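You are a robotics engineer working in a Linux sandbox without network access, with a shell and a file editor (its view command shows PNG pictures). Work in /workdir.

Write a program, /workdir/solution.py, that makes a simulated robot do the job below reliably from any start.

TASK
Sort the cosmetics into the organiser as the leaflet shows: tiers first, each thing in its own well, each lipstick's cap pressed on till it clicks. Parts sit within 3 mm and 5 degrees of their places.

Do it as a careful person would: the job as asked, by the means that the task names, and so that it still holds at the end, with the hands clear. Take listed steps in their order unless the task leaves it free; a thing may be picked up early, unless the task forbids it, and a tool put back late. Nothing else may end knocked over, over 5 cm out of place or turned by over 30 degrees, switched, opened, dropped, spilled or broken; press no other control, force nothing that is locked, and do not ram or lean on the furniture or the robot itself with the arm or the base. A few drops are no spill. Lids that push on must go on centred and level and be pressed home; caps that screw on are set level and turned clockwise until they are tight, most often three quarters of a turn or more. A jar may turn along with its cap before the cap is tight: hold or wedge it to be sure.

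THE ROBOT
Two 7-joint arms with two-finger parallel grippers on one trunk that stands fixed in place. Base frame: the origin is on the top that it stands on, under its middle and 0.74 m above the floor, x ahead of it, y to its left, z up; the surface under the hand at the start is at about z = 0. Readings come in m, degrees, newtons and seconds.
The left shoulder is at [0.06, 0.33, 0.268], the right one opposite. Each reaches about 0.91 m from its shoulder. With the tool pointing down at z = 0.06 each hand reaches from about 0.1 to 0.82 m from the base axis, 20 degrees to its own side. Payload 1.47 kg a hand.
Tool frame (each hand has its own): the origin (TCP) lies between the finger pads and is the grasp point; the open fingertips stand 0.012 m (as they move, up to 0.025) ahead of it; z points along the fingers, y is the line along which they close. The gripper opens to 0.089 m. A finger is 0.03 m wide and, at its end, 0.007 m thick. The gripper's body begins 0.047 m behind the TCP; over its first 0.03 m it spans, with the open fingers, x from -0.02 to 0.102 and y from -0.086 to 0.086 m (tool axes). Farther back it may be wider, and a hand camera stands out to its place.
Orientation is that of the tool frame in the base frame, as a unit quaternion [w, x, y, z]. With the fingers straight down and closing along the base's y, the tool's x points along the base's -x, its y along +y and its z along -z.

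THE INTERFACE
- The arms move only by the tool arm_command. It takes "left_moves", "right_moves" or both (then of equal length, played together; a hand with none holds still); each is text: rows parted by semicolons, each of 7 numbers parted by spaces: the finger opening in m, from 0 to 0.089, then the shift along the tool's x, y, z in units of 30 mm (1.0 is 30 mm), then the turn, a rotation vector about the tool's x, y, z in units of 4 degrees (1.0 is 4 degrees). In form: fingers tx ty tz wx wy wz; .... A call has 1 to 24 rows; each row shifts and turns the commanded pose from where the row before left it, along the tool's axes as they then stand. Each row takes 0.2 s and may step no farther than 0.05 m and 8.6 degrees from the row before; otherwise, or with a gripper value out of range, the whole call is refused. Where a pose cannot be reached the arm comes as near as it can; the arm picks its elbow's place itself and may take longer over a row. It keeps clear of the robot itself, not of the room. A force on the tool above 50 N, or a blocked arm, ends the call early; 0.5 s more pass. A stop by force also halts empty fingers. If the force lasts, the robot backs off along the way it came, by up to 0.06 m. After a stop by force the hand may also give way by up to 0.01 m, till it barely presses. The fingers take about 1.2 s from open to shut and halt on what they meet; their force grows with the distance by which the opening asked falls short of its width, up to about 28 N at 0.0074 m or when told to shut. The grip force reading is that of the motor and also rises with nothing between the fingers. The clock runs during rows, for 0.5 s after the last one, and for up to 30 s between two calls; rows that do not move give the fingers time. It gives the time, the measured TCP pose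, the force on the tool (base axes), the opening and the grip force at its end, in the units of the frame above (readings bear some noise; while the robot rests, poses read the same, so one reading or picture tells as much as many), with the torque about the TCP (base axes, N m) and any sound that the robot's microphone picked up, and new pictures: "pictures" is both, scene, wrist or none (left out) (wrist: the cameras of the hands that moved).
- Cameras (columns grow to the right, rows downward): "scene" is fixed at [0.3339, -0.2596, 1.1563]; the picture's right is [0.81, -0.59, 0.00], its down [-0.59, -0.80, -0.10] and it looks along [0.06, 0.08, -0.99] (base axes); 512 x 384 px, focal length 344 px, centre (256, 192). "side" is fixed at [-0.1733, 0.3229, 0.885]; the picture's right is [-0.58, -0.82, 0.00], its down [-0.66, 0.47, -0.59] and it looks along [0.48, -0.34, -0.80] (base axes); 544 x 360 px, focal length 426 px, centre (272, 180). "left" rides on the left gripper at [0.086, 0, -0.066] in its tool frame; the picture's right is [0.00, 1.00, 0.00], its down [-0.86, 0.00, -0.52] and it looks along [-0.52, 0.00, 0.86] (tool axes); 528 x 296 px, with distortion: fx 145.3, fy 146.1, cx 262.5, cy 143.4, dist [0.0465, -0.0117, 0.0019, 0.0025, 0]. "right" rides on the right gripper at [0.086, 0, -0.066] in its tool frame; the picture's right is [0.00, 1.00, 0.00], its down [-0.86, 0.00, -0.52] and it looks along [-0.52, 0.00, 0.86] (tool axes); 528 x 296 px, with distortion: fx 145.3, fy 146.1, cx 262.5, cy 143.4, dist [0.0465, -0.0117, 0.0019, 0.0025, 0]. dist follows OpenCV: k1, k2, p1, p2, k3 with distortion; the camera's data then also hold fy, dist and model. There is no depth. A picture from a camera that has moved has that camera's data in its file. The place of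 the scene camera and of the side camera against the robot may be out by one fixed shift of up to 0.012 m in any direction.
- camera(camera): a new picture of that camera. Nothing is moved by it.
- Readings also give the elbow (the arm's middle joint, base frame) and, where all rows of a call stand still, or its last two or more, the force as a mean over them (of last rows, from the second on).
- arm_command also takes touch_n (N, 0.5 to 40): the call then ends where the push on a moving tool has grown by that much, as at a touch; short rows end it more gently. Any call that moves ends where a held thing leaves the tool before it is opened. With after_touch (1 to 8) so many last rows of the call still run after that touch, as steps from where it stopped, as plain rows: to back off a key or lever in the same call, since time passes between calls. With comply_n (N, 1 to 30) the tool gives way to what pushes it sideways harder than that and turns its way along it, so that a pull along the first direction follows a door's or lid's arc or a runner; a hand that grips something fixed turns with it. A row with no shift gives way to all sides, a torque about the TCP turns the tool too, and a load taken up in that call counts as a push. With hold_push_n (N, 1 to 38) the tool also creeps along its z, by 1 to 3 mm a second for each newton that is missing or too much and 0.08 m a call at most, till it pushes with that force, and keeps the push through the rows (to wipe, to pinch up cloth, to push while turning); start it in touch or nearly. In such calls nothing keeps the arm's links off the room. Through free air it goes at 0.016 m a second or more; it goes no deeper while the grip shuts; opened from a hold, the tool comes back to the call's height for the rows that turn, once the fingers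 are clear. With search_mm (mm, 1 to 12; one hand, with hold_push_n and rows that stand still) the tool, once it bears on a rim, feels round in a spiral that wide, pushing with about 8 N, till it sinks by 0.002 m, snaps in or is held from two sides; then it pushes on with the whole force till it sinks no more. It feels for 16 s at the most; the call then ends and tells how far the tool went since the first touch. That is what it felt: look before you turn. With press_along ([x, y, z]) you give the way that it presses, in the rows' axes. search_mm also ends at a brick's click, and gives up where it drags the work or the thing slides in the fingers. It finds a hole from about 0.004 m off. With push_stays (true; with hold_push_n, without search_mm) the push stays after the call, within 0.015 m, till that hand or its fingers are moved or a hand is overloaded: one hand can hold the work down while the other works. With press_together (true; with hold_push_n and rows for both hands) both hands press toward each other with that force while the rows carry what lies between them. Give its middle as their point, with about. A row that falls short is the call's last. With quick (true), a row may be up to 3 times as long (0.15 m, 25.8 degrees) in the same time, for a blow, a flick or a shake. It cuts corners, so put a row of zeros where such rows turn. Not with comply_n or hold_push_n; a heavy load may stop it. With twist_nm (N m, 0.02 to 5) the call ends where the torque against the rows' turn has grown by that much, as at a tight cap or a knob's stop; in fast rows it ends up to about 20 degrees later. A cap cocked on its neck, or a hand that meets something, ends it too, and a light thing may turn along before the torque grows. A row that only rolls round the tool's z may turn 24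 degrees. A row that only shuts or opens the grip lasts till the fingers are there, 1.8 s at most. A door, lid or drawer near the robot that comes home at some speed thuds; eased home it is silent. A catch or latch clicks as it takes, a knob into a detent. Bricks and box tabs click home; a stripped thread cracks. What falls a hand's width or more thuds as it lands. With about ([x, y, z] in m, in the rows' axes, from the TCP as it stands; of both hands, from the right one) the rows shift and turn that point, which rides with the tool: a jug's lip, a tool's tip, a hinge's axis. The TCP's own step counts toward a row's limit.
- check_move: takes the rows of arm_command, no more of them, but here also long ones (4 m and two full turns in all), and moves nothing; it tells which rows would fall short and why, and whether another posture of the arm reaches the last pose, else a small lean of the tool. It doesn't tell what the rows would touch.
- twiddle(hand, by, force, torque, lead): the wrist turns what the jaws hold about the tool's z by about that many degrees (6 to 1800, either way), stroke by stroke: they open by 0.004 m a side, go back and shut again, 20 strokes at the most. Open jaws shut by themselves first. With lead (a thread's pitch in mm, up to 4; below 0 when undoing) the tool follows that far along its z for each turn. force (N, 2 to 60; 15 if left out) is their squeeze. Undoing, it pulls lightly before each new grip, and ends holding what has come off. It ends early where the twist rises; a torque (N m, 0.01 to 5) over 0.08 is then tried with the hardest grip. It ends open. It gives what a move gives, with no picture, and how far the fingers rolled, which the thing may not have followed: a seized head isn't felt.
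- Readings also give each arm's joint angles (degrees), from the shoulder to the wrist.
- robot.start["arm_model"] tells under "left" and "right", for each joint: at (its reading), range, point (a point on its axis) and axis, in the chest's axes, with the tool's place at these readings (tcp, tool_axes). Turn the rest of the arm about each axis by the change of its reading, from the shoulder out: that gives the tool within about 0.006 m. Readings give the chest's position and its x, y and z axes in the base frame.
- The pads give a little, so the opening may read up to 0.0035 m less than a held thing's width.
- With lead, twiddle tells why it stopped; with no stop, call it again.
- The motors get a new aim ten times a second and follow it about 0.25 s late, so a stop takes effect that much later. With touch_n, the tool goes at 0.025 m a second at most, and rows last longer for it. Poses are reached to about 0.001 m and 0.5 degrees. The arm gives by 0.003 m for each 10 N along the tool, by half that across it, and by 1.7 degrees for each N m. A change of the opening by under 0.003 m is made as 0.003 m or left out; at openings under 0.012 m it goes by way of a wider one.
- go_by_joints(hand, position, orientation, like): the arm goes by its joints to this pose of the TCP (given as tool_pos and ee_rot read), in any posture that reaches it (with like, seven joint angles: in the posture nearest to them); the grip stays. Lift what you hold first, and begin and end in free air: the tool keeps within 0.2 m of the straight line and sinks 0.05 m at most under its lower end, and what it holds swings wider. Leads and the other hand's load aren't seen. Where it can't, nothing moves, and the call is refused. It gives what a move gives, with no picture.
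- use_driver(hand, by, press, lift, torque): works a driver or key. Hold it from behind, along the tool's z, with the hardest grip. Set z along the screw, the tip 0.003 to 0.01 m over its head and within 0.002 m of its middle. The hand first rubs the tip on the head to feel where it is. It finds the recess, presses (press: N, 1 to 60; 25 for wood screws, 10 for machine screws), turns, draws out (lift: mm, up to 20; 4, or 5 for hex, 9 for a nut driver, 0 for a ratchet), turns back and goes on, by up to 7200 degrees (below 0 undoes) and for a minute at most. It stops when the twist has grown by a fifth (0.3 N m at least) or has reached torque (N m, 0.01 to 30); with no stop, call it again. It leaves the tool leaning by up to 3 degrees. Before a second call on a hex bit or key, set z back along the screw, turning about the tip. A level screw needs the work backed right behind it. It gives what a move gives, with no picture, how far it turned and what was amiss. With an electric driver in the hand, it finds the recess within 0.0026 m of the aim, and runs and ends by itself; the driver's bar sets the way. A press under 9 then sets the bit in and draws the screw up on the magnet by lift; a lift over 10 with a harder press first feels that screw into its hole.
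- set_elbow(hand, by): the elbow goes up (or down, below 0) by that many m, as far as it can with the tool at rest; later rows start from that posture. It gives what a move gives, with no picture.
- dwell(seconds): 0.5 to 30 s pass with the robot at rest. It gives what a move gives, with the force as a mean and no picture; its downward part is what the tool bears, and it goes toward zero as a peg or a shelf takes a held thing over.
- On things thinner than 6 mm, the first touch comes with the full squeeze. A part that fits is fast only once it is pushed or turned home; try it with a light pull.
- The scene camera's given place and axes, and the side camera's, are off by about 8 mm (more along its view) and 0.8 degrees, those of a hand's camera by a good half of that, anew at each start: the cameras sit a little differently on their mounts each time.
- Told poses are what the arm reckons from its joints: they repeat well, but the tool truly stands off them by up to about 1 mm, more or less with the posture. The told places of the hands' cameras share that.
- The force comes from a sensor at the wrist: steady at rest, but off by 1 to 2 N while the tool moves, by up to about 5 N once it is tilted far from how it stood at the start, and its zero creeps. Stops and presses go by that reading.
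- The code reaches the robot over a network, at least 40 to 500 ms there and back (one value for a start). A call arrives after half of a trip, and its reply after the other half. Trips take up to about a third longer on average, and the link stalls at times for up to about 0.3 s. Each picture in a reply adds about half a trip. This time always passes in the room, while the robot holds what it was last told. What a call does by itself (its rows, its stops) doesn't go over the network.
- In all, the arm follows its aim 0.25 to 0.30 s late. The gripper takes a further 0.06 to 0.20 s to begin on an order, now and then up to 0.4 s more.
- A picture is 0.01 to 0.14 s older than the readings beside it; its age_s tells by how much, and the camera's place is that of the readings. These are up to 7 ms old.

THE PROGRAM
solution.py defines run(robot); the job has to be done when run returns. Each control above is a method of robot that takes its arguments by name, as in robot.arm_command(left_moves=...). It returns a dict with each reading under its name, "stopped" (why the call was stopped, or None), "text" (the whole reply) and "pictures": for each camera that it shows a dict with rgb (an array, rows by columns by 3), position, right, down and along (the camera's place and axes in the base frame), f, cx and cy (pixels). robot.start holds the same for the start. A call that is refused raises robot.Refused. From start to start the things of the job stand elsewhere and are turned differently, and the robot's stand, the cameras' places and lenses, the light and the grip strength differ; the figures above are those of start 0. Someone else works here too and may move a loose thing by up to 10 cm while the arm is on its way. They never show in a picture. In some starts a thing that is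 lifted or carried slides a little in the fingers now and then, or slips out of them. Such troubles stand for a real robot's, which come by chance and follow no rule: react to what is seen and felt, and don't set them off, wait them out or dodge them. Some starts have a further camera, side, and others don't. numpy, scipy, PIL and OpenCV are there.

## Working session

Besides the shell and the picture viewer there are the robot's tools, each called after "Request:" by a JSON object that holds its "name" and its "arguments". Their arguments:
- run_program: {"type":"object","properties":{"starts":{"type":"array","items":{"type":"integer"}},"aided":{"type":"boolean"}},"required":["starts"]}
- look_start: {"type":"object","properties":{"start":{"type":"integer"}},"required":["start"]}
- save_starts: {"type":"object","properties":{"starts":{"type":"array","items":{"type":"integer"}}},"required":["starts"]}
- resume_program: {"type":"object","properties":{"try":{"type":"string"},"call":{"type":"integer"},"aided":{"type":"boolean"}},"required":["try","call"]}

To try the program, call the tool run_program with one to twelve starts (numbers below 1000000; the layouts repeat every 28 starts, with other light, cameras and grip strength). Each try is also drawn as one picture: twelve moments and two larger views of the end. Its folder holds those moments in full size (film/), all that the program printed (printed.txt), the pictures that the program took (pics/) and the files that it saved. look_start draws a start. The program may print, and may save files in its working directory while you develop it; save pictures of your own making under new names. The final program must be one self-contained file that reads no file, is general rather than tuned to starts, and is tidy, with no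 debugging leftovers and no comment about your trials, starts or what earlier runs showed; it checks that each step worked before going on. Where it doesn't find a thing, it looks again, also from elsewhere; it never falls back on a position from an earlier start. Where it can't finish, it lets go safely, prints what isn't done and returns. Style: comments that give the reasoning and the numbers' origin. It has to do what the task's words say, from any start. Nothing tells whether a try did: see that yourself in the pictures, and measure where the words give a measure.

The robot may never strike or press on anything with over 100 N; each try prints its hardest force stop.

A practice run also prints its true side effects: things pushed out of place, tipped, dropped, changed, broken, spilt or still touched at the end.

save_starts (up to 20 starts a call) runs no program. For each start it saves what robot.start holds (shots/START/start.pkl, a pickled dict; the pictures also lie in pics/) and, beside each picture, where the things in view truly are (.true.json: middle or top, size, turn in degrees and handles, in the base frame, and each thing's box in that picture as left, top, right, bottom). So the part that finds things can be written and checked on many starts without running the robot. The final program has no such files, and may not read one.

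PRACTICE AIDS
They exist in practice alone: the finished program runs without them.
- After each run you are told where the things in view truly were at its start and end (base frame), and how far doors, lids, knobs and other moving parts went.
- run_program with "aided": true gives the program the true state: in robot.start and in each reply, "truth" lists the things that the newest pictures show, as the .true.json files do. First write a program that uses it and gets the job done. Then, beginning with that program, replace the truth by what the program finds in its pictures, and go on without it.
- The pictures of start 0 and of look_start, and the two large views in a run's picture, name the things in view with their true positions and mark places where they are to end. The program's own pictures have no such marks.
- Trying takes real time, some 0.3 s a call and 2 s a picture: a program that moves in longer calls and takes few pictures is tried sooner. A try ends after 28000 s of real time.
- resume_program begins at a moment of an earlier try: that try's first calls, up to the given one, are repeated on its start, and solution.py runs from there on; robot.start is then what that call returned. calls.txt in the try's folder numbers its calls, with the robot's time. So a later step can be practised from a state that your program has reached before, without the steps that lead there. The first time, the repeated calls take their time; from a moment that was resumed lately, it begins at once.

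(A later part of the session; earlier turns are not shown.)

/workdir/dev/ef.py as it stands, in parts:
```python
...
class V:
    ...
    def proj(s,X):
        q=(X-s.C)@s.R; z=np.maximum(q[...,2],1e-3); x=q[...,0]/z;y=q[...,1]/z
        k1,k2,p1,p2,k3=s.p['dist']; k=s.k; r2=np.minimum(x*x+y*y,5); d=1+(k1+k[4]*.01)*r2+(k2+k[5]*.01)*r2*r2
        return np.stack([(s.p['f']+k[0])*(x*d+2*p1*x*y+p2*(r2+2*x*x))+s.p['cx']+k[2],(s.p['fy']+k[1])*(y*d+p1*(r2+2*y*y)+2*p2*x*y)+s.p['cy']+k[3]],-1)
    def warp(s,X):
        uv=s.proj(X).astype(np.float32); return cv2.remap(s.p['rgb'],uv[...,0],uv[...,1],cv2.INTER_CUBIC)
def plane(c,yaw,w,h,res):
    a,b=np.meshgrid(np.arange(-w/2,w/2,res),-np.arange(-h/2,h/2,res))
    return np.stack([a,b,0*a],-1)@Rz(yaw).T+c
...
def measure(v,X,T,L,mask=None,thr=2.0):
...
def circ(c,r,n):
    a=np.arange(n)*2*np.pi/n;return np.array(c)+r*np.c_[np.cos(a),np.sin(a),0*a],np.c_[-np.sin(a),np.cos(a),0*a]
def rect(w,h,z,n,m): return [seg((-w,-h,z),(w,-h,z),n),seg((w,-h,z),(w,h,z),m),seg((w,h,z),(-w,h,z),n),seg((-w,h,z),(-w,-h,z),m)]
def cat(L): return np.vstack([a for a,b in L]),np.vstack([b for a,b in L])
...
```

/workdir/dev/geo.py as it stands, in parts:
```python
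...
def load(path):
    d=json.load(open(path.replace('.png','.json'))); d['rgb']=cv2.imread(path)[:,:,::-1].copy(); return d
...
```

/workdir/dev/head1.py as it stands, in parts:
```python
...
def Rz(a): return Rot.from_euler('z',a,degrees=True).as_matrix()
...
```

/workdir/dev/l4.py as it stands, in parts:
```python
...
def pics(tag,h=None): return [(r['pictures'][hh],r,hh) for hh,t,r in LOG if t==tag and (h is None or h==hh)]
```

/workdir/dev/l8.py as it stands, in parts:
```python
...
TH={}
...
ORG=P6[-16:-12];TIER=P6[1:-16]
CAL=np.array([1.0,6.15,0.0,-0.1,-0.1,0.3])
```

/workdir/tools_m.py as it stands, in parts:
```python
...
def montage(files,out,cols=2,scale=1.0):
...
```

```bash
cd /workdir; cat dev/head1.py; cat dev/f1.py; cat dev/l8.py; cat dev/l4.py; cat solution.py | head -150
```

```text
import pickle
np.set_printoptions(suppress=True,precision=2,linewidth=200)
def quat(q): return Rot.from_quat([q[1],q[2],q[3],q[0]]).as_matrix()
DOWN=np.diag([-1.,1,-1])
def Rz(a): return Rot.from_euler('z',a,degrees=True).as_matrix()
def Ry(a): return Rot.from_euler('y',a,degrees=True).as_matrix()
def Rx(a): return Rot.from_euler('x',a,degrees=True).as_matrix()
LOG=[];TAG=['']
class A:
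    def __init__(s,robot,h):
        s.r=robot;s.h=h;s.last=robot.start;s.g=0.089;s.p,s.R=s.pose()
        s.ch=Chain(robot.start['arm_model'][h],np.array([0,0,.268]),np.eye(3))
    def pose(s): return np.array(s.last[s.h+'_tool_pos']),quat(s.last[s.h+'_ee_rot'])
    def rep(s,t=''):
        q,Rq=s.pose();a,b,_=s.ch.fk(np.array(s.last[s.h+'_joint angles']));c=''
        P=s.last['pictures'].get(s.h)
        if P:
            LOG.append((s.h,TAG[0],{k:v for k,v in s.last.items() if k!='text'}))
            C=np.array([P['right'],P['down'],P['along']]).T;Rt=C@np.array([[0,1,0],[-.856,0,-.517],[-.517,0,.856]]);c=((P['position']-Rt@[.0865,0,-.0664]-s.p)*1000,np.degrees(Rot.from_matrix(Rt@s.R.T).as_rotvec()))
        print(t,s.last['clock'],s.p*1000,'e',(q-s.p)*1000,np.degrees(Rot.from_matrix(Rq@s.R.T).as_rotvec()),'cam',*c,'F',s.last[s.h+'_ft_force'],s.last[s.h+'_gripper_width'],s.last[s.h+'_grasp_force'],s.last[s.h+'_ft_torque'],(s.last['stopped'] or '')[:60],[l for l in s.last['text'].split(chr(10)) if not l.startswith(('left','right','chest','clock','stopped'))])
    def move(s,p,R=None,pic=None,g=None,step=0.04,still=1,t='',**kw):
        p0,R0=s.p,s.R;p=np.array(p,float);R=R0 if R is None else R
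        if g is not None: s.g=g
        rv=Rot.from_matrix(R0.T@R).as_rotvec()
        n=int(max(1,np.ceil(np.linalg.norm(p-p0)/step),np.ceil(np.degrees(np.linalg.norm(rv))/8)))
        rows=[];Rc=R0
        for i in range(n):
            d=Rc.T@((p-p0)/n)/0.03; w=np.degrees(rv/n)/4
            rows.append('%.4f '%s.g+' '.join('%.5f'%v for v in [*d,*w]))
            Rc=Rc@Rot.from_rotvec(rv/n).as_matrix()
        rows+=['%.4f 0 0 0 0 0 0'%s.g]*still
        while rows:
            a={s.h+'_moves':';'.join(rows[:24])}; rows=rows[24:]
            if pic and not rows: a['pictures']='wrist'
            s.last=s.r.arm_command(**a,**kw)
            if s.last['stopped']: break
        s.p,s.R=p,R;s.rep(t)
        if s.last['stopped']: s.p,s.R=s.pose()
        return s.last
    def joints(s,p,R):
        c,q=s.ch.ik(np.array(p),R);w=Rot.from_matrix(R).as_quat()
        s.last=s.r.go_by_joints(hand=s.h,position=list(map(float,p)),orientation=[float(v) for v in(w[3],*w[:3])],like=[float(v) for v in q])
        s.p,s.R=np.array(p,float),R;s.rep('J')
from ef import *
Vs=[V(p) for p,_,_ in pics('cal')+pics('base')[:1]+pics('lab')[:2]]
nv=len(Vs)
x0=dict(cal=[0.6,5.7,0.4,-.17,0,.23],k=[0]*6,low=[333,-354,3,25],mid=[351,-451,-12,40],high=[425,-587,163,55],
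 lw=[-97.5,-48.75,0,48.75,97.5],ld=[22.4,22.4,22.4,32.5,38.5],mw=[-97.5,-32.5,32.5,97.5],md=[26,29.5,33.5,37.5],hw=[-97.5,-48.75,0,48.75,97.5],hd=[27,36.5,21,25,31.5],sz=[125,23],
 base=[328,-160,-90.0],bd=[135,83,125.7,74.5,22],dv=[23.8,26.5,22],e=[0]*(6*nv))
def model(P):
    out=[]
    for nm,w,d in (('low','lw','ld'),('mid','mw','md'),('high','hw','hd')):
        x,y,a,z=P[nm];X,T=cat(rect(*P['sz'],z,30,6)+[circ((u,0,z),dd/2,20) for u,dd in zip(P[w],P[d])]);R=Rz(a)
        out.append((X@R.T+[x,y,0],T@R.T))
    x,y,a=P['base'];b=P['bd'];dv=P['dv']
    X,T=cat(rect(b[0],b[1],b[4],30,20)+rect(b[2],b[3],b[4],30,20)+[seg((-110,s*u,dv[2]),(110,s*u,dv[2]),20) for s in(-1,1) for u in dv[:2]]);R=Rz(a)
    out.append((X@R.T+[x,y,0],T@R.T))
    X,T=cat(out);return X*.001,T
def fit(P,free,Ls):
    P={k:np.array(v,float) for k,v in P.items()}
    def un(y):
        Q=dict(P);i=0
        for k in free: Q[k]=y[i:i+len(P[k])];i+=len(P[k])
        for j,v in enumerate(Vs):
            v.set(Q['cal']);v.k=Q['k'];e=Q['e'][6*j:6*j+6];v.C=v.C+e[:3]*.001;v.R=Rot.from_rotvec(e[3:]*.002).as_matrix()@v.R
        return Q
    y=np.concatenate([P[k] for k in free])
    for L in Ls:
        X,T=model(un(y));M=[measure(v,X,T,L) for v in Vs]
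        for v,m in zip(Vs,M): m[2][np.linalg.norm(X-v.C,axis=1)>0.3]=0
        def f(y):
            Q=un(y);X,T=model(Q)
            return np.concatenate([(((v.proj(X)-u)*n).sum(1)*w)[w>0] for v,(u,n,w) in zip(Vs,M)]+[Q['e']*.25])
        r=least_squares(f,y,loss='cauchy',f_scale=max(.25,L/8),max_nfev=6);y=r.x
    Q=un(y);print('med',np.median(abs(r.fun)),len(r.fun))
    for k in free: print(k,Q[k] if k!='e' else Q[k].reshape(-1,6).std(0))
    return Q
P=fit(x0,['low','mid','high','base'],[6,4])
fr=['cal','low','mid','high','base','ld','md','hd','bd','dv','sz']
P=fit(P,fr,[4,3,2,2])
pickle.dump(P,open('P1.pkl','wb'))

Q=fit(P,fr+['e'],[2,1.5])
X,T=model(Q);montage([draw(Vs[i],X,sc=2,box=(20,0,510,220)) for i in (0,4,18,19)],'../tmp/a.png',2,1)
# inner floor line, outer foot line
Vs2=[V(p,P['cal']) for p,_,_ in pics('base')[1:]]
montage([draw(Vs[i],X,sc=2,box=(20,0,510,220)) for i in (0,18)]+[draw(v,X,sc=2,box=(20,0,510,220)) for v in Vs2],'../tmp/a.png',2,1)
montage([p['rgb'][100:,100:430,::-1] for p,_,_ in pics('fing')+pics('base')[:1]]+[p['rgb'][:196,100:430,::-1] for p,_,_ in pics('caps')[:3]],'../tmp/b.png',3,1.8)
print([r['right_gripper_width'] for _,r,_ in pics('fing')],[r['right_grasp_force'] for _,r,_ in pics('fing')])
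from ef import *
import os
L8=pickle.load(open('../runs/008_start0/log.pkl','rb'))
TH={}
for h,t,r in L8: TH.setdefault(t,[]).append(r['pictures'][h])
f6=sorted(glob.glob('../runs/006_start0/pics/*_right.png'))
def ld(f):
    d=load(f);return {k:(np.array(v) if isinstance(v,list) else v) for k,v in d.items()}
P6=[ld(f) for f in f6]
TH['aloe']=P6[-12:-6];TH['blusher']=P6[-6:]
ORG=P6[-16:-12];TIER=P6[1:-16]
CAL=np.array([1.0,6.15,0.0,-0.1,-0.1,0.3])
from geo import *
import sys; sys.path.insert(0,'..')
from tools_m import montage
LOG=pickle.load(open('../runs/004_start0/log.pkl','rb'))
def pics(tag,h=None): return [(r['pictures'][hh],r,hh) for hh,t,r in LOG if t==tag and (h is None or h==hh)]
import numpy as np,pickle
from scipy.spatial.transform import Rotation as Rot
from scipy.optimize import least_squares
class Chain:
    def __init__(s,m,chest,axes):
        A=np.array(axes,float).T
        s.at=np.array(m['at']);s.pt=np.array(m['point'])@A.T+chest;s.ax=np.array(m['axis'])@A.T;s.ax/=np.linalg.norm(s.ax,axis=1)[:,None]
        s.tcp=A@m['tcp']+chest;s.R=A@np.array(m['tool_axes']).T;s.lim=np.array(m['range'])
    def fk(s,q):
        Rs=Rot.from_rotvec(s.ax*np.radians(q-s.at)[:,None]).as_matrix();R=np.eye(3);t=np.zeros(3);P=[]
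        for i in range(7):
            P.append(R@s.pt[i]+t); t=t+R@(s.pt[i]-Rs[i]@s.pt[i]);R=R@Rs[i]
        return R@s.tcp+t,R@s.R,np.array(P)
    def ik(s,p,R,q0=None):
        def f(q):
            a,b,P=s.fk(q)
            return np.r_[(a-p)*1000,Rot.from_matrix(R.T@b).as_rotvec()*300,q[2]*.004,q[4]*.002,np.maximum(abs(q[6])-150,0)*.03]
        best=[]
        az=np.degrees(np.arctan2(p[1]-s.pt[0][1],p[0]-s.pt[0][0]))*s.ax[0][2]
        for j7 in(-120,0,120):
            r=least_squares(f,[az,-10,0,130,0,60,j7],bounds=(s.lim[:,0]+2,s.lim[:,1]-2),max_nfev=60);best.append((r.cost,r.x))
        return min(best,key=lambda x:x[0])
import pickle
np.set_printoptions(suppress=True,precision=2,linewidth=200)
def quat(q): return Rot.from_quat([q[1],q[2],q[3],q[0]]).as_matrix()
DOWN=np.diag([-1.,1,-1])
def Rz(a): return Rot.from_euler('z',a,degrees=True).as_matrix()
def Ry(a): return Rot.from_euler('y',a,degrees=True).as_matrix()
def Rx(a): return Rot.from_euler('x',a,degrees=True).as_matrix()
MODEL={'left': {'at': [61.39, -26.13, -23.16, 120.78, -10.03, 83.57, -138.5], 'range': [[-175.0, 175.0], [-116.0, 118.0], [-175.0, 175.0], [-3.0, 181.0], [-175.0, 175.0], [-95.0, 178.0], [-175.0, 175.0]], 'point': [[0.06, 0.33, 0.0], [0.06, 0.33, 0.0], [-0.0018, 0.4433, 0.2631], [0.0371, 0.4151, 0.2843], [0.3073, 0.1941, 0.322], [0.3073, 0.1941, 0.322], [0.3642, 0.1436, 0.225]], 'axis': [[0.0, 0.0, -1.0], [0.8779, 0.4789, 0.0], [0.2109, -0.3866, -0.8978], [0.638, 0.7503, -0.1732], [-0.7442, 0.6586, 0.1115], [0.6627, 0.7489, -0.0002], [-0.0002, 0.0005, 1.0]], 'slides': [False, False, False, False, False, False, False], 'tcp': [0.3643, 0.1436, 0.0752], 'tool_axes': [[-1.0, 0.0001, -0.0002], [0.0001, 1.0, -0.0005], [0.0002, -0.0005, -1.0]]}, 'right': {'at': [61.72, -28.77, -24.61, 126.91, -11.74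, 79.83, -138.09], 'range': [[-175.0, 175.0], [-116.0, 118.0], [-175.0, 175.0], [-3.0, 181.0], [-175.0, 175.0], [-95.0, 178.0], [-175.0, 175.0]], 'point': [[0.06, -0.33, 0.0], [0.06, -0.33, 0.0], [-0.0068, -0.4542, 0.2569], [0.0323, -0.4277, 0.2798], [0.3035, -0.2051, 0.2941], [0.3035, -0.2051, 0.2941], [0.36, -0.1543, 0.1971]], 'axis': [[0.0, 0.0, 1.0], [-0.8806, 0.4738, 0.0], [-0.228, -0.4239, 0.8766], [-0.6277, 0.7522, 0.2004], [0.7321, 0.6579, -0.1765], [-0.6684, 0.7438, 0.0002], [-0.0001, 0.0001, -1.0]], 'slides': [False, False, False, False, False, False, False], 'tcp': [0.36, -0.1543, 0.0473], 'tool_axes': [[-1.0, -0.0005, 0.0001], [-0.0005, 1.0, 0.0001], [-0.0001, 0.0001, -1.0]]}}
LOG=[];TAG=['']
class A:
    def __init__(s,robot,h):
        s.r=robot;s.h=h;s.last=robot.start;s.g=0.089;s.p,s.R=s.pose()
        s.ch=Chain(MODEL[h],np.array([0,0,.268]),np.eye(3))
    def pose(s): return np.array(s.last[s.h+'_tool_pos']),quat(s.last[s.h+'_ee_rot'])
    def rep(s,t=''):
        q,Rq=s.pose();a,b,_=s.ch.fk(np.array(s.last[s.h+'_joint angles']));c=''
        P=s.last['pictures'].get(s.h)
        if P:
            LOG.append((s.h,TAG[0],{k:v for k,v in s.last.items() if k!='text'}))
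            C=np.array([P['right'],P['down'],P['along']]).T;Rt=C@np.array([[0,1,0],[-.856,0,-.517],[-.517,0,.856]]);c=((P['position']-Rt@[.0865,0,-.0664]-s.p)*1000,np.degrees(Rot.from_matrix(Rt@s.R.T).as_rotvec()))
        print(t,s.last['clock'],s.p*1000,'e',(q-s.p)*1000,np.degrees(Rot.from_matrix(Rq@s.R.T).as_rotvec()),'cam',*c,'F',s.last[s.h+'_ft_force'],s.last[s.h+'_gripper_width'],s.last[s.h+'_grasp_force'],s.last[s.h+'_ft_torque'],(s.last['stopped'] or '')[:60],[l for l in s.last['text'].split(chr(10)) if not l.startswith(('left','right','chest','clock','stopped'))])
    def move(s,p,R=None,pic=None,g=None,step=0.04,still=1,t='',**kw):
        p0,R0=s.p,s.R;p=np.array(p,float);R=R0 if R is None else R
        if g is not None: s.g=g
        rv=Rot.from_matrix(R0.T@R).as_rotvec()
        n=int(max(1,np.ceil(np.linalg.norm(p-p0)/step),np.ceil(np.degrees(np.linalg.norm(rv))/8)))
        rows=[];Rc=R0
        for i in range(n):
            d=Rc.T@((p-p0)/n)/0.03; w=np.degrees(rv/n)/4
            rows.append('%.4f '%s.g+' '.join('%.5f'%v for v in [*d,*w]))
            Rc=Rc@Rot.from_rotvec(rv/n).as_matrix()
        rows+=['%.4f 0 0 0 0 0 0'%s.g]*still
        while rows:
            a={s.h+'_moves':';'.join(rows[:24])}; rows=rows[24:]
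            if pic and not rows: a['pictures']='wrist'
            s.last=s.r.arm_command(**a,**kw)
            if s.last['stopped']: break
        s.p,s.R=p,R;s.rep(t)
        if s.last['stopped']: s.p,s.R=s.pose()
        return s.last
    def joints(s,p,R):
        c,q=s.ch.ik(np.array(p),R);w=Rot.from_matrix(R).as_quat()
        s.last=s.r.go_by_joints(hand=s.h,position=list(map(float,p)),orientation=[float(v) for v in(w[3],*w[:3])],like=[float(v) for v in q])
        s.p,s.R=np.array(p,float),R;s.rep('J')
def tip(g): return -0.0299+np.sqrt(.055**2-(g/2-.009)**2)
def run(robot):
    L=A(robot,'left');R=A(robot,'right')
    T={'pink':(.193,.238,.003,.021,.02),'red':(.255,.254,.003,.021,.02),'purple':(.225,.114,.003,.021,.02),'glitter':(.209,.176,.003,.031,.018),'wax':(.241,.052,.003,.037,.02),'cologne':(.287,.13,.003,.025,.05),'primer':(.271,.192,.003,.028,.06),'kabuki':(.303,.068,.003,.03,.02),
       'foundation':(.5,.239,.004,.032,.065),'milk':(.507,.111,.004,.036,.055),'tube':(.568,.179,.004,.026,.05),'aloe':(.571,.115,.004,.035,.09),'mascara':(.504,.175,.004,.019,.07),'blusher':(.51,.047,.004,.031,.055)}
    for n,(u,v) in (('tube',(.51,.047)),('foundation',(.40,.05))):
        x,y,z0,d,ht=T[n];z=z0+ht+tip(d);z1=.004 if n=='tube' else 0
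        L.joints([x,y,.26],Rz(93)@DOWN);L.move([x,y,.15],g=d+.014);L.move([x,y,z]);L.move(L.p,g=0,still=4,t='grip');L.move([x,y,.24]);L.move([u,v,.24]);L.move([u,v,z+.004]);L.move([u,v,z-.008],touch_n=3,step=.001);L.move(L.p,g=d+.014,still=3);L.move([u,v,.26])
        T[n]=(u,v,z1+1e-6,d,ht)
    L.joints([.35,.45,.3],Rz(90)@DOWN)
    for n in ('tube','mascara','milk','foundation','kabuki','primer','cologne','red','purple','wax','glitter','pink'):
        x,y,z0,d,ht=T[n];TAG[0]=n;print('--',n)
        ya=(15 if z0<.0035 else 3)-90*(n in('aloe','blusher','tube','milk','mascara','foundation','kabuki','primer','cologne','red','pink','purple','wax','glitter'))
        z=z0+ht+tip(d)
        R.move([.4,-.3,.26],Rz(-120)@DOWN);R.move([x,y,.2],Rz(ya)@DOWN);print('Q',R.last['right_joint angles']);R.joints([x,y,.2],Rz(ya)@DOWN)
        R.move([x,y,.15],g=d+.014,still=2)
        R.move([x,y,z],pic=1)
        R.move([x,y,z],g=0,still=4,t='grip',pic=1)
        R.move([x,y,.22],still=3,pic=1,t='lift')
        P=np.array([.40,-.37,0])
        R.move(P+[0,0,.26],Rz(-90)@DOWN,step=.048);print('Q',R.last['right_joint angles'])
        R.move(P+[0,0,z-z0+.005])
        R.move(P+[0,0,z-z0-.004],touch_n=3,step=.001,t='down')
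        zz=R.p[2]
        R.move(R.p,g=0.089,still=4)
        R.move(P+[0,0,.17]);
        R.joints(P+[0,0,.17],Rz(180)@DOWN)
        for tl,dx,dz in((0,0,.13),(30,-.0,.135),(50,.0,.14)):
            R.move(P+[dx,0,dz-(0.03 if ht<.03 else 0)],Rz(180)@Ry(-tl)@DOWN,pic=1)
        R.move(P+[0,0,.17],Rz(180)@DOWN)
        R.move(P+[0,0,.17],Rz(-90)@DOWN)
        R.move(P+[0,0,zz],g=d+.02)
        R.move(R.p,g=0,still=4)
        R.move(P+[0,0,.26])
        k=list(T).index(n);Q=np.array([.25+.07*(k%4),-.52-.06*(k//4),0])
        R.move(Q+[0,0,.26],Rz(-179)@DOWN,step=.048);print('Q',R.last['right_joint angles'])
        R.move(Q+[0,0,zz+.004]);R.move(Q+[0,0,zz-.003],touch_n=3,step=.001)
        R.move(R.p,g=d+.012,still=3);R.move(Q+[0,0,.26])
        pickle.dump(LOG,open('log.pkl','wb'))
```

View /workdir/start0/pics/000_scene.png

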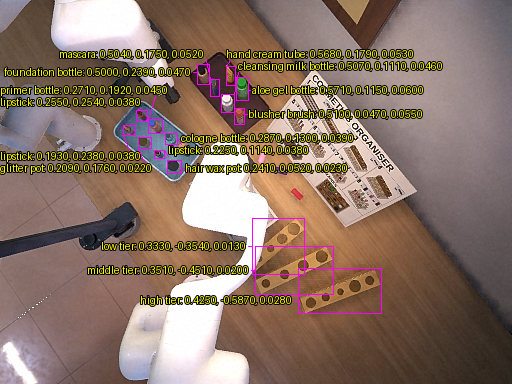

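```bash
cd /workdir; cat tools_m.py; cat dev/geo.py; python3 - <<'E'
import json,glob
for s in range(28):
    T={}
    for f in glob.glob(f'shots/{s}/pics/*.true.json'):
        d=json.load(open(f))
        it=d if isinstance(d,list) else d.get('things',d)
        for t in it:
            T[(t['name'],tuple(round(x,2) for x in t['centre']))]=t
    if s==0: print(list(T.values())[0])
    print(s,len(T),'side' if glob.glob(f'shots/{s}/pics/*side.png') else '',[ (k[0][:3],round(t['centre'][0],2),round(t['centre'][1],2),round(t.get('yaw',t.get('yaw_deg',0)))) for k,t in sorted(T.items()) if 'tier' in k[0] or 'wax' in k[0] or 'aloe' in k[0]])
E
python3 tools_m.py tmp/a.png 4 1 shots/{1,2,3,4,5,6,7,8,9,10,11,12}/pics/000_scene.png
```

```text
import cv2,numpy as np,sys,glob
def montage(files,out,cols=2,scale=1.0):
    ims=[cv2.imread(f) if isinstance(f,str) else f for f in files]
    ims=[cv2.resize(i,None,fx=scale,fy=scale,interpolation=cv2.INTER_CUBIC) for i in ims]
    h=max(i.shape[0] for i in ims);w=max(i.shape[1] for i in ims)
    rows=(len(ims)+cols-1)//cols
    M=np.zeros((rows*h,cols*w,3),np.uint8)
    for k,i in enumerate(ims):
        M[k//cols*h:k//cols*h+i.shape[0],k%cols*w:k%cols*w+i.shape[1]]=i
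    cv2.imwrite(out,M)
if __name__=='__main__':
    montage(sys.argv[4:],sys.argv[1],int(sys.argv[2]),float(sys.argv[3]))
import numpy as np, cv2, json, glob, pickle
from scipy.spatial.transform import Rotation as Rot
def load(path):
    d=json.load(open(path.replace('.png','.json'))); d['rgb']=cv2.imread(path)[:,:,::-1].copy(); return d
def KD(d): return np.array([[d['f'],0,d['cx']],[0,d.get('fy',d['f']),d['cy']],[0,0,1]]),np.array(d.get('dist',[0]*5),float)
def ray(d,uv):
    K,D=KD(d); n=cv2.undistortPointsIter(np.array(uv,float).reshape(-1,1,2),K,D,None,None,(3,50,1e-9)).reshape(-1,2)
    R=np.array([d['right'],d['down'],d['along']]).T
    v=np.c_[n,np.ones(len(n))]@R.T
    return v/np.linalg.norm(v,axis=1)[:,None]
def tri(obs):
    A=np.zeros((3,3));b=np.zeros(3)
    for d,uv in obs:
        v=ray(d,uv)[0];M=np.eye(3)-np.outer(v,v);A+=M;b+=M@np.array(d['position'])
    return np.linalg.solve(A,b)
{'name': 'low tier', 'centre': [0.333, -0.354, 0.013], 'size': [0.25, 0.046, 0.025], 'yaw': 3.0, 'tilt': 0, 'foot_top_z': [0.0, 0.025], 'box': [-6, 4, 103, 127]}
0 16 side [('alo', 0.57, 0.12, -87), ('hai', 0.24, 0.05, -75), ('hig', 0.42, -0.59, 163), ('low', 0.33, -0.35, 3), ('mid', 0.35, -0.45, -12)]
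1 16 side [('alo', 0.53, 0.22, -85), ('hai', 0.21, 0.2, -104), ('hig', 0.4, -0.43, 164), ('low', 0.38, -0.26, 0), ('mid', 0.38, -0.32, 1)]
2 16 side [('alo', 0.59, 0.04, -70), ('hai', 0.24, -0.03, -66), ('hig', 0.29, -0.73, -17), ('low', 0.37, -0.46, -5), ('mid', 0.37, -0.58, 13)]
3 16 side [('alo', 0.52, 0.17, -90), ('hai', 0.21, 0.05, -78), ('hig', 0.42, -0.57, -158), ('low', 0.39, -0.37, 6), ('mid', 0.3, -0.45, 3)]
4 16 side [('alo', 0.55, 0.03, -76), ('hai', 0.15, -0.02, -107), ('hig', 0.33, -0.69, -177), ('low', 0.41, -0.48, -2), ('mid', 0.41, -0.57, 12)]
5 16 side [('alo', 0.56, 0.27, -88), ('hai', 0.26, 0.23, -97), ('hig', 0.47, -0.41, 171), ('low', 0.37, -0.2, 0), ('mid', 0.4, -0.28, -5)]
6 16 side [('alo', 0.6, 0.14, -76), ('hai', 0.27, 0.09, -88), ('hig', 0.35, -0.59, 154), ('low', 0.36, -0.36, 7), ('mid', 0.25, -0.45, 2)]
7 16 side [('alo', 0.57, 0.3, -85), ('hai', 0.24, 0.23, -86), ('hig', 0.43, -0.42, -3), ('low', 0.27, -0.2, 2), ('mid', 0.3, -0.32, 5)]
8 16 side [('alo', 0.43, 0.15, -91), ('hai', 0.18, 0.06, -86), ('hig', 0.34, -0.57, -155), ('low', 0.27, -0.35, 0), ('mid', 0.29, -0.43, 10)]
9 16 side [('alo', 0.55, 0.25, -96), ('hai', 0.21, 0.16, -96), ('hig', 0.4, -0.44, -165), ('low', 0.37, -0.26, 6), ('mid', 0.36, -0.34, 1)]
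10 16 side [('alo', 0.53, 0.22, -88), ('hai', 0.29, 0.14, -86), ('hig', 0.45, -0.45, -157), ('low', 0.39, -0.25, 3), ('mid', 0.36, -0.33, -3)]
11 16 side [('alo', 0.48, 0.18, -78), ('hai', 0.2, 0.13, -89), ('hig', 0.21, -0.52, 21), ('low', 0.27, -0.3, 0), ('mid', 0.29, -0.39, 9)]
12 16 side [('alo', 0.53, 0.25, -91), ('hai', 0.23, 0.15, -82), ('hig', 0.32, -0.54, -135), ('low', 0.27, -0.24, 179), ('mid', 0.36, -0.37, 11)]
13 16 side [('alo', 0.52, 0.02, -90), ('hai', 0.2, -0.05, -69), ('hig', 0.33, -0.66, -166), ('low', 0.36, -0.45, -3), ('mid', 0.36, -0.54, 11)]
14 16 side [('alo', 0.51, 0.33, -84), ('hai', 0.23, 0.3, -99), ('hig', 0.41, -0.35, 8), ('low', 0.27, -0.15, -5), ('mid', 0.19, -0.22, 0)]
15 16 side [('alo', 0.52, 0.01, -94), ('hai', 0.14, -0.03, -100), ('hig', 0.32, -0.69, 149), ('low', 0.37, -0.45, 0), ('mid', 0.35, -0.53, 0)]
16 16 side [('alo', 0.52, 0.12, -90), ('hai', 0.22, 0.06, -90), ('hig', 0.4, -0.53, -4), ('low', 0.32, -0.35, 2), ('mid', 0.28, -0.43, -1)]
17 16 side [('alo', 0.56, 0.2, -96), ('hai', 0.25, 0.1, -76), ('hig', 0.34, -0.5, 173), ('low', 0.37, -0.3, 3), ('mid', 0.38, -0.39, 10)]
18 16 side [('alo', 0.51, 0.02, -92), ('hai', 0.15, -0.04, -106), ('hig', 0.3, -0.6, 2), ('low', 0.37, -0.45, 0), ('mid', 0.37, -0.52, -1)]
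19 16 side [('alo', 0.52, 0.2, -90), ('hai', 0.19, 0.2, -106), ('hig', 0.3, -0.45, -14), ('low', 0.36, -0.25, -3), ('mid', 0.3, -0.33, -4)]
20 16 side [('alo', 0.53, 0.26, -103), ('hai', 0.21, 0.16, -99), ('hig', 0.36, -0.45, 150), ('low', 0.33, -0.26, 1), ('mid', 0.3, -0.33, 179)]
21 16 side [('alo', 0.48, 0.1, -90), ('hai', 0.22, 0.02, -92), ('hig', 0.25, -0.61, -171), ('low', 0.34, -0.39, -4), ('mid', 0.19, -0.48, -3)]
22 16 side [('alo', 0.56, 0.05, -95), ('hai', 0.19, -0.03, -75), ('hig', 0.31, -0.71, -142), ('low', 0.38, -0.44, 4), ('mid', 0.27, -0.55, 4)]
23 16 side [('alo', 0.54, -0.06, -106), ('hai', 0.12, -0.11, -115), ('hig', 0.34, -0.72, -2), ('low', 0.41, -0.54, 1), ('mid', 0.35, -0.64, 5)]
24 16 side [('alo', 0.55, 0.3, -97), ('hai', 0.27, 0.21, -72), ('hig', 0.36, -0.4, 162), ('low', 0.28, -0.2, 180), ('mid', 0.32, -0.28, -5)]
25 16 side [('alo', 0.51, 0.16, -91), ('hai', 0.22, 0.07, -82), ('hig', 0.4, -0.52, -10), ('low', 0.33, -0.34, 0), ('mid', 0.35, -0.41, 3)]
26 16 side [('alo', 0.52, 0.12, -90), ('hai', 0.23, 0.04, -74), ('hig', 0.41, -0.58, -11), ('low', 0.39, -0.34, 179), ('mid', 0.3, -0.47, 8)]
27 16 side [('alo', 0.5, 0.2, -88), ('hai', 0.26, 0.1, -68), ('hig', 0.43, -0.51, -36), ('low', 0.3, -0.29, 1), ('mid', 0.32, -0.37, 1)]
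```

View /workdir/tmp/a.png

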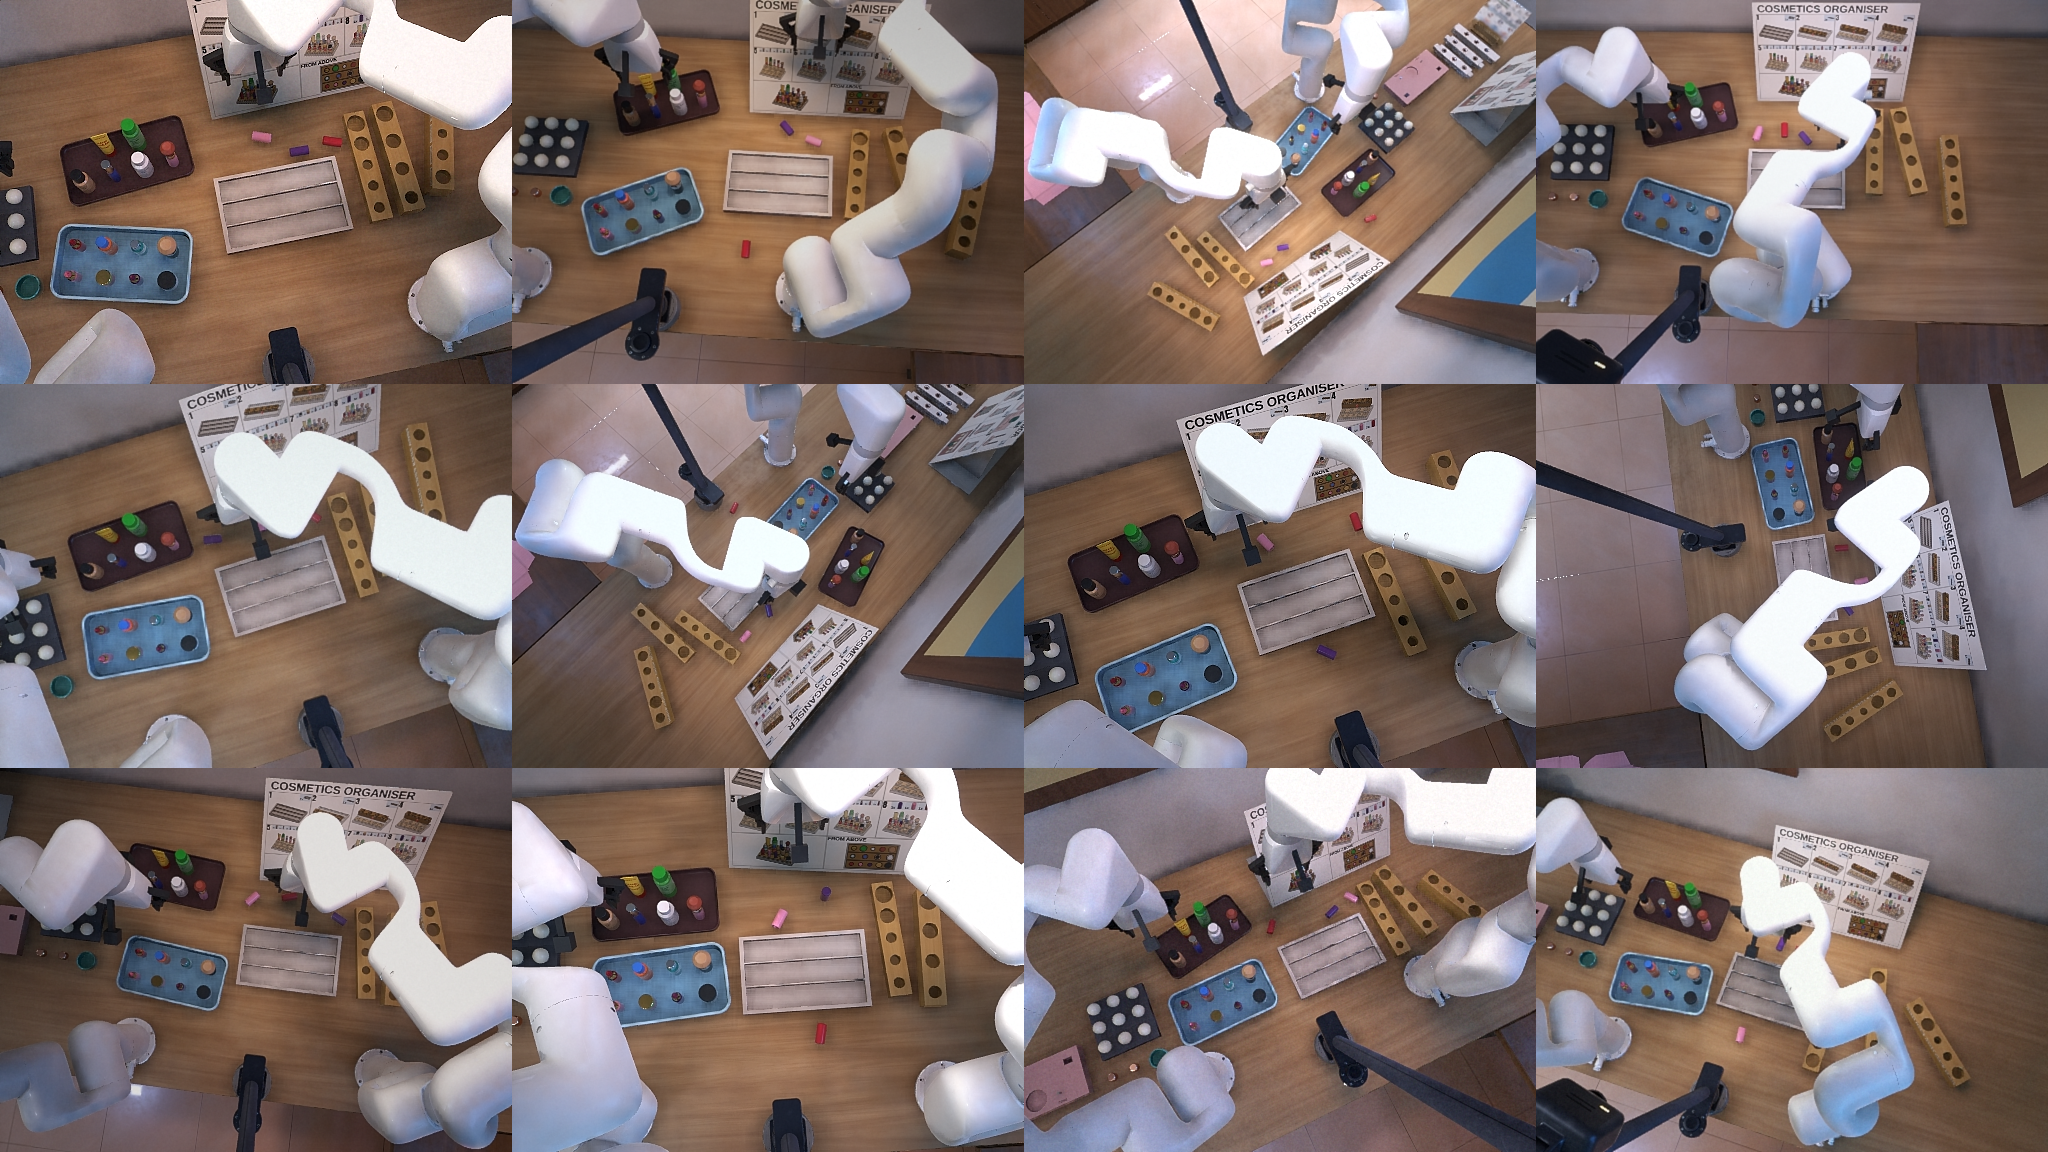

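```bash
cd /workdir/dev; python3 - <<'E'
from l8 import *
ims=[TH['red'][0],TH['red'][1],TH['primer'][1],TH['aloe'][1],TH['wax'][1],TH['red'][3]]+ORG[:3]+[p for p,_,_ in pics('caps')[:3]]
montage([p['rgb'][:,:,::-1] for p in ims],'../tmp/a.png',3,1.25)
print(len(TIER),[ (k,len(v)) for k,v in TH.items()])
E
```

```text
12 [('tube', 6), ('mascara', 6), ('milk', 6), ('foundation', 6), ('kabuki', 6), ('primer', 6), ('cologne', 6), ('red', 6), ('purple', 6), ('wax', 6), ('glitter', 6), ('aloe', 6), ('blusher', 6)]
```

View /workdir/tmp/a.png

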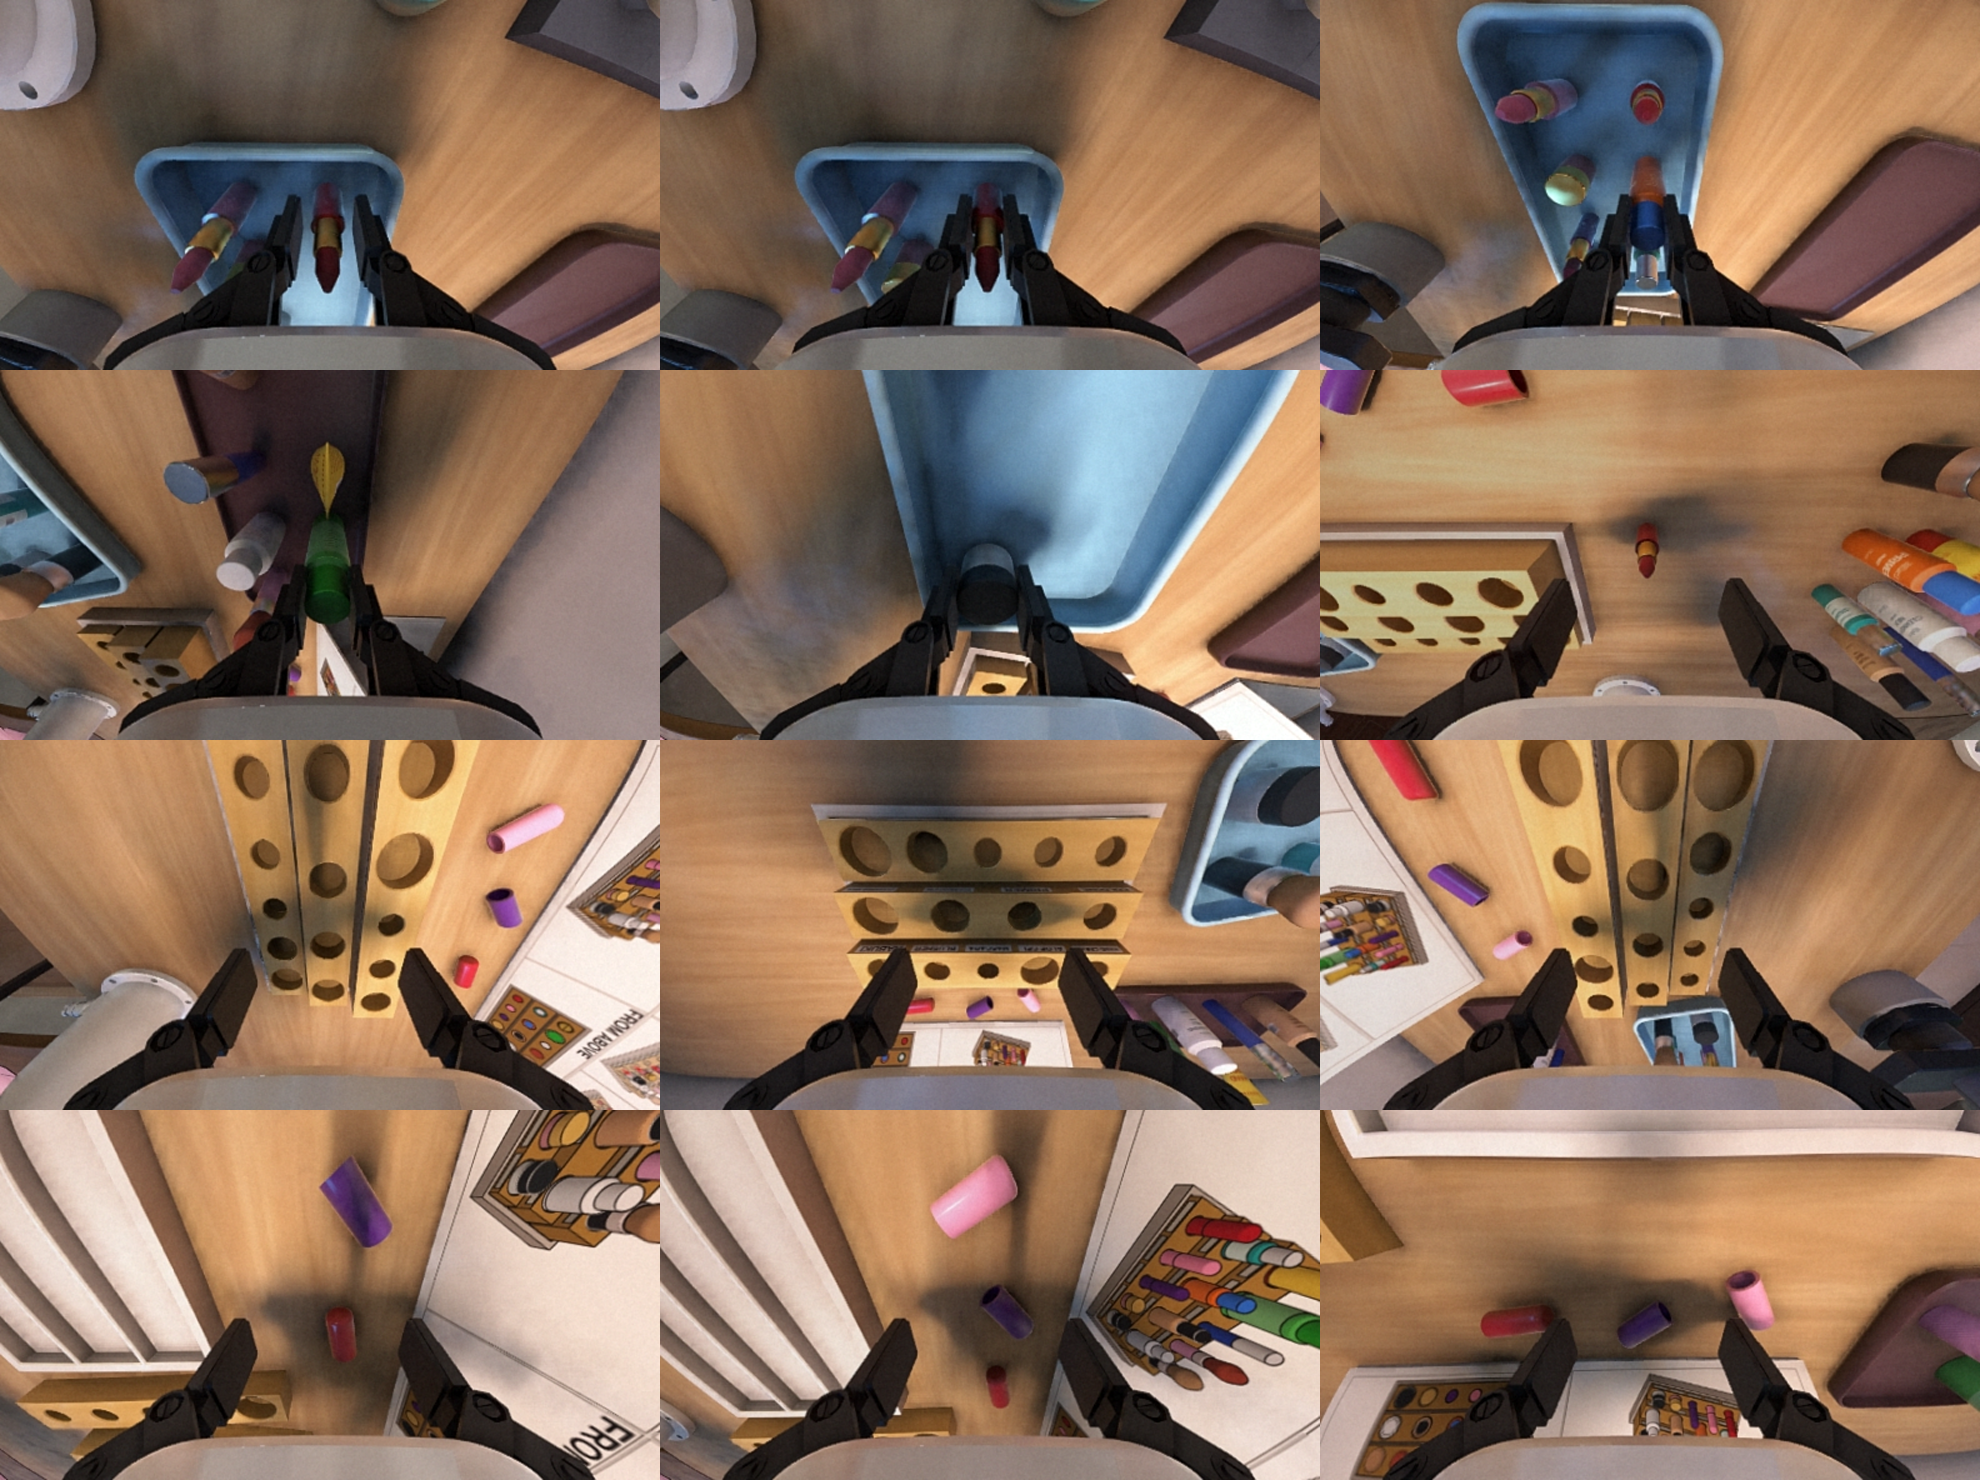

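```bash
cd /workdir/dev; cat > f2.py <<'E'
from l8 import *
Vs=[V(p,CAL) for p in ORG]
W={'low':([-97.5,-48.75,0,48.75,97.5],[22.4,22.4,22.4,32.6,38.6],35),'mid':([-97.5,-32.5,32.5,97.5],[26.4,29.4,33.5,37.7],50),'high':([-97.5,-48.75,0,48.75,97.5],[27.2,36.4,20.3,24.3,31.2],65)}
P={'low':[277.4,-159.8,-90],'mid':[328,-159.8,-90],'high':[378.6,-159.8,-90]}
for k in P:
    w,d,z=W[k]
    def model(y):
        X,T=cat(rect(125,23,z,30,6)+[circ((u,0,z),dd/2,20) for u,dd in zip(w,d)]);R=Rz(y[2]);return (X@R.T+[y[0],y[1],y[3]])*.001,T@R.T
    for S in [Vs]+[[v] for v in Vs]:
        y=np.r_[P[k],0.]
        for L in (4,3,2,2):
            X,T=model(y);M=[measure(v,X,T,L) for v in S]
            r=least_squares(lambda y:np.concatenate([(((v.proj(model(y)[0])-u)*n).sum(1)*w)[w>0] for v,(u,n,w) in zip(S,M)]+[y[3:]*.5]),y,loss='cauchy',f_scale=max(.25,L/8));y=r.x
        print(k,y,np.median(abs(r.fun)))
# caps
C=[V(p,CAL) for p,_,_ in pics('caps')]
print([ (v.C*1000).round() for v in C])
ims=[]
for v in C[:4]:
    X=plane(np.array([.48,-.17,.0105]),-90,.26,.14,.0003); ims.append(v.warp(X)[:,:,::-1])
montage(ims,'../tmp/a.png',2,1)
E
python3 f2.py; tail -30 ../runs/006_start0/calls.txt | cut -c1-150
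```

```text
low [ 277.217 -159.856  -89.982    0.411] 0.24393790647828356
low [ 277.138 -159.813  -89.978    0.078] 0.1930294472151781
low [ 277.272 -159.904  -89.898    0.501] 0.17019729979934142
low [ 276.932 -160.109  -89.924    0.654] 0.2470094342224497
low [ 277.812 -159.931  -90.062    0.87 ] 0.1695413492544227
mid [ 327.681 -159.994  -90.175    0.518] 0.2204157213685713
mid [ 327.772 -159.767  -90.14     0.326] 0.14329008632837406
mid [ 327.751 -160.044  -90.13     0.63 ] 0.1741444989865777
mid [ 327.505 -159.998  -90.199    0.557] 0.12483520900742326
mid [ 327.786 -160.137  -90.108    0.549] 0.2257587101020298
high [ 378.668 -159.318  -90.19     0.338] 0.20133948443337538
high [ 378.842 -158.983  -90.138    0.315] 0.1403748742591876
high [ 378.643 -159.486  -90.063    0.544] 0.1432165013253371
high [ 378.508 -159.18   -90.265    0.33 ] 0.14483689061496252
high [ 378.615 -159.465  -90.147    0.34 ] 0.19295087217570284
[array([ 501., -161.,  119.]), array([502., -87., 119.]), array([ 418., -169.,  118.]), array([ 454., -312.,  121.]), array([ 267., -449.,  368.])]
58 121.2 s arm_command
59 123.2 s go_by_joints
60 124.8 s arm_command
61 127.0 s arm_command
62 128.8 s arm_command
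63 130.4 s arm_command
64 132.6 s go_by_joints
65 134.2 s arm_command
66 135.6 s arm_command
67 137.6 s arm_command
68 139.8 s arm_command
69 142.0 s go_by_joints
70 143.8 s arm_command
71 146.0 s arm_command
72 148.6 s arm_command
73 150.0 s arm_command
74 152.7 s go_by_joints
75 153.9 s arm_command
76 155.5 s arm_command
77 156.9 s arm_command
78 159.1 s arm_command
79 162.3 s arm_command
80 163.7 s arm_command
81 165.9 s arm_command
82 167.7 s arm_command
83 170.6 s go_by_joints
84 173.1 s arm_command
85 175.3 s arm_command
86 176.9 s arm_command
87 178.7 s arm_command
```

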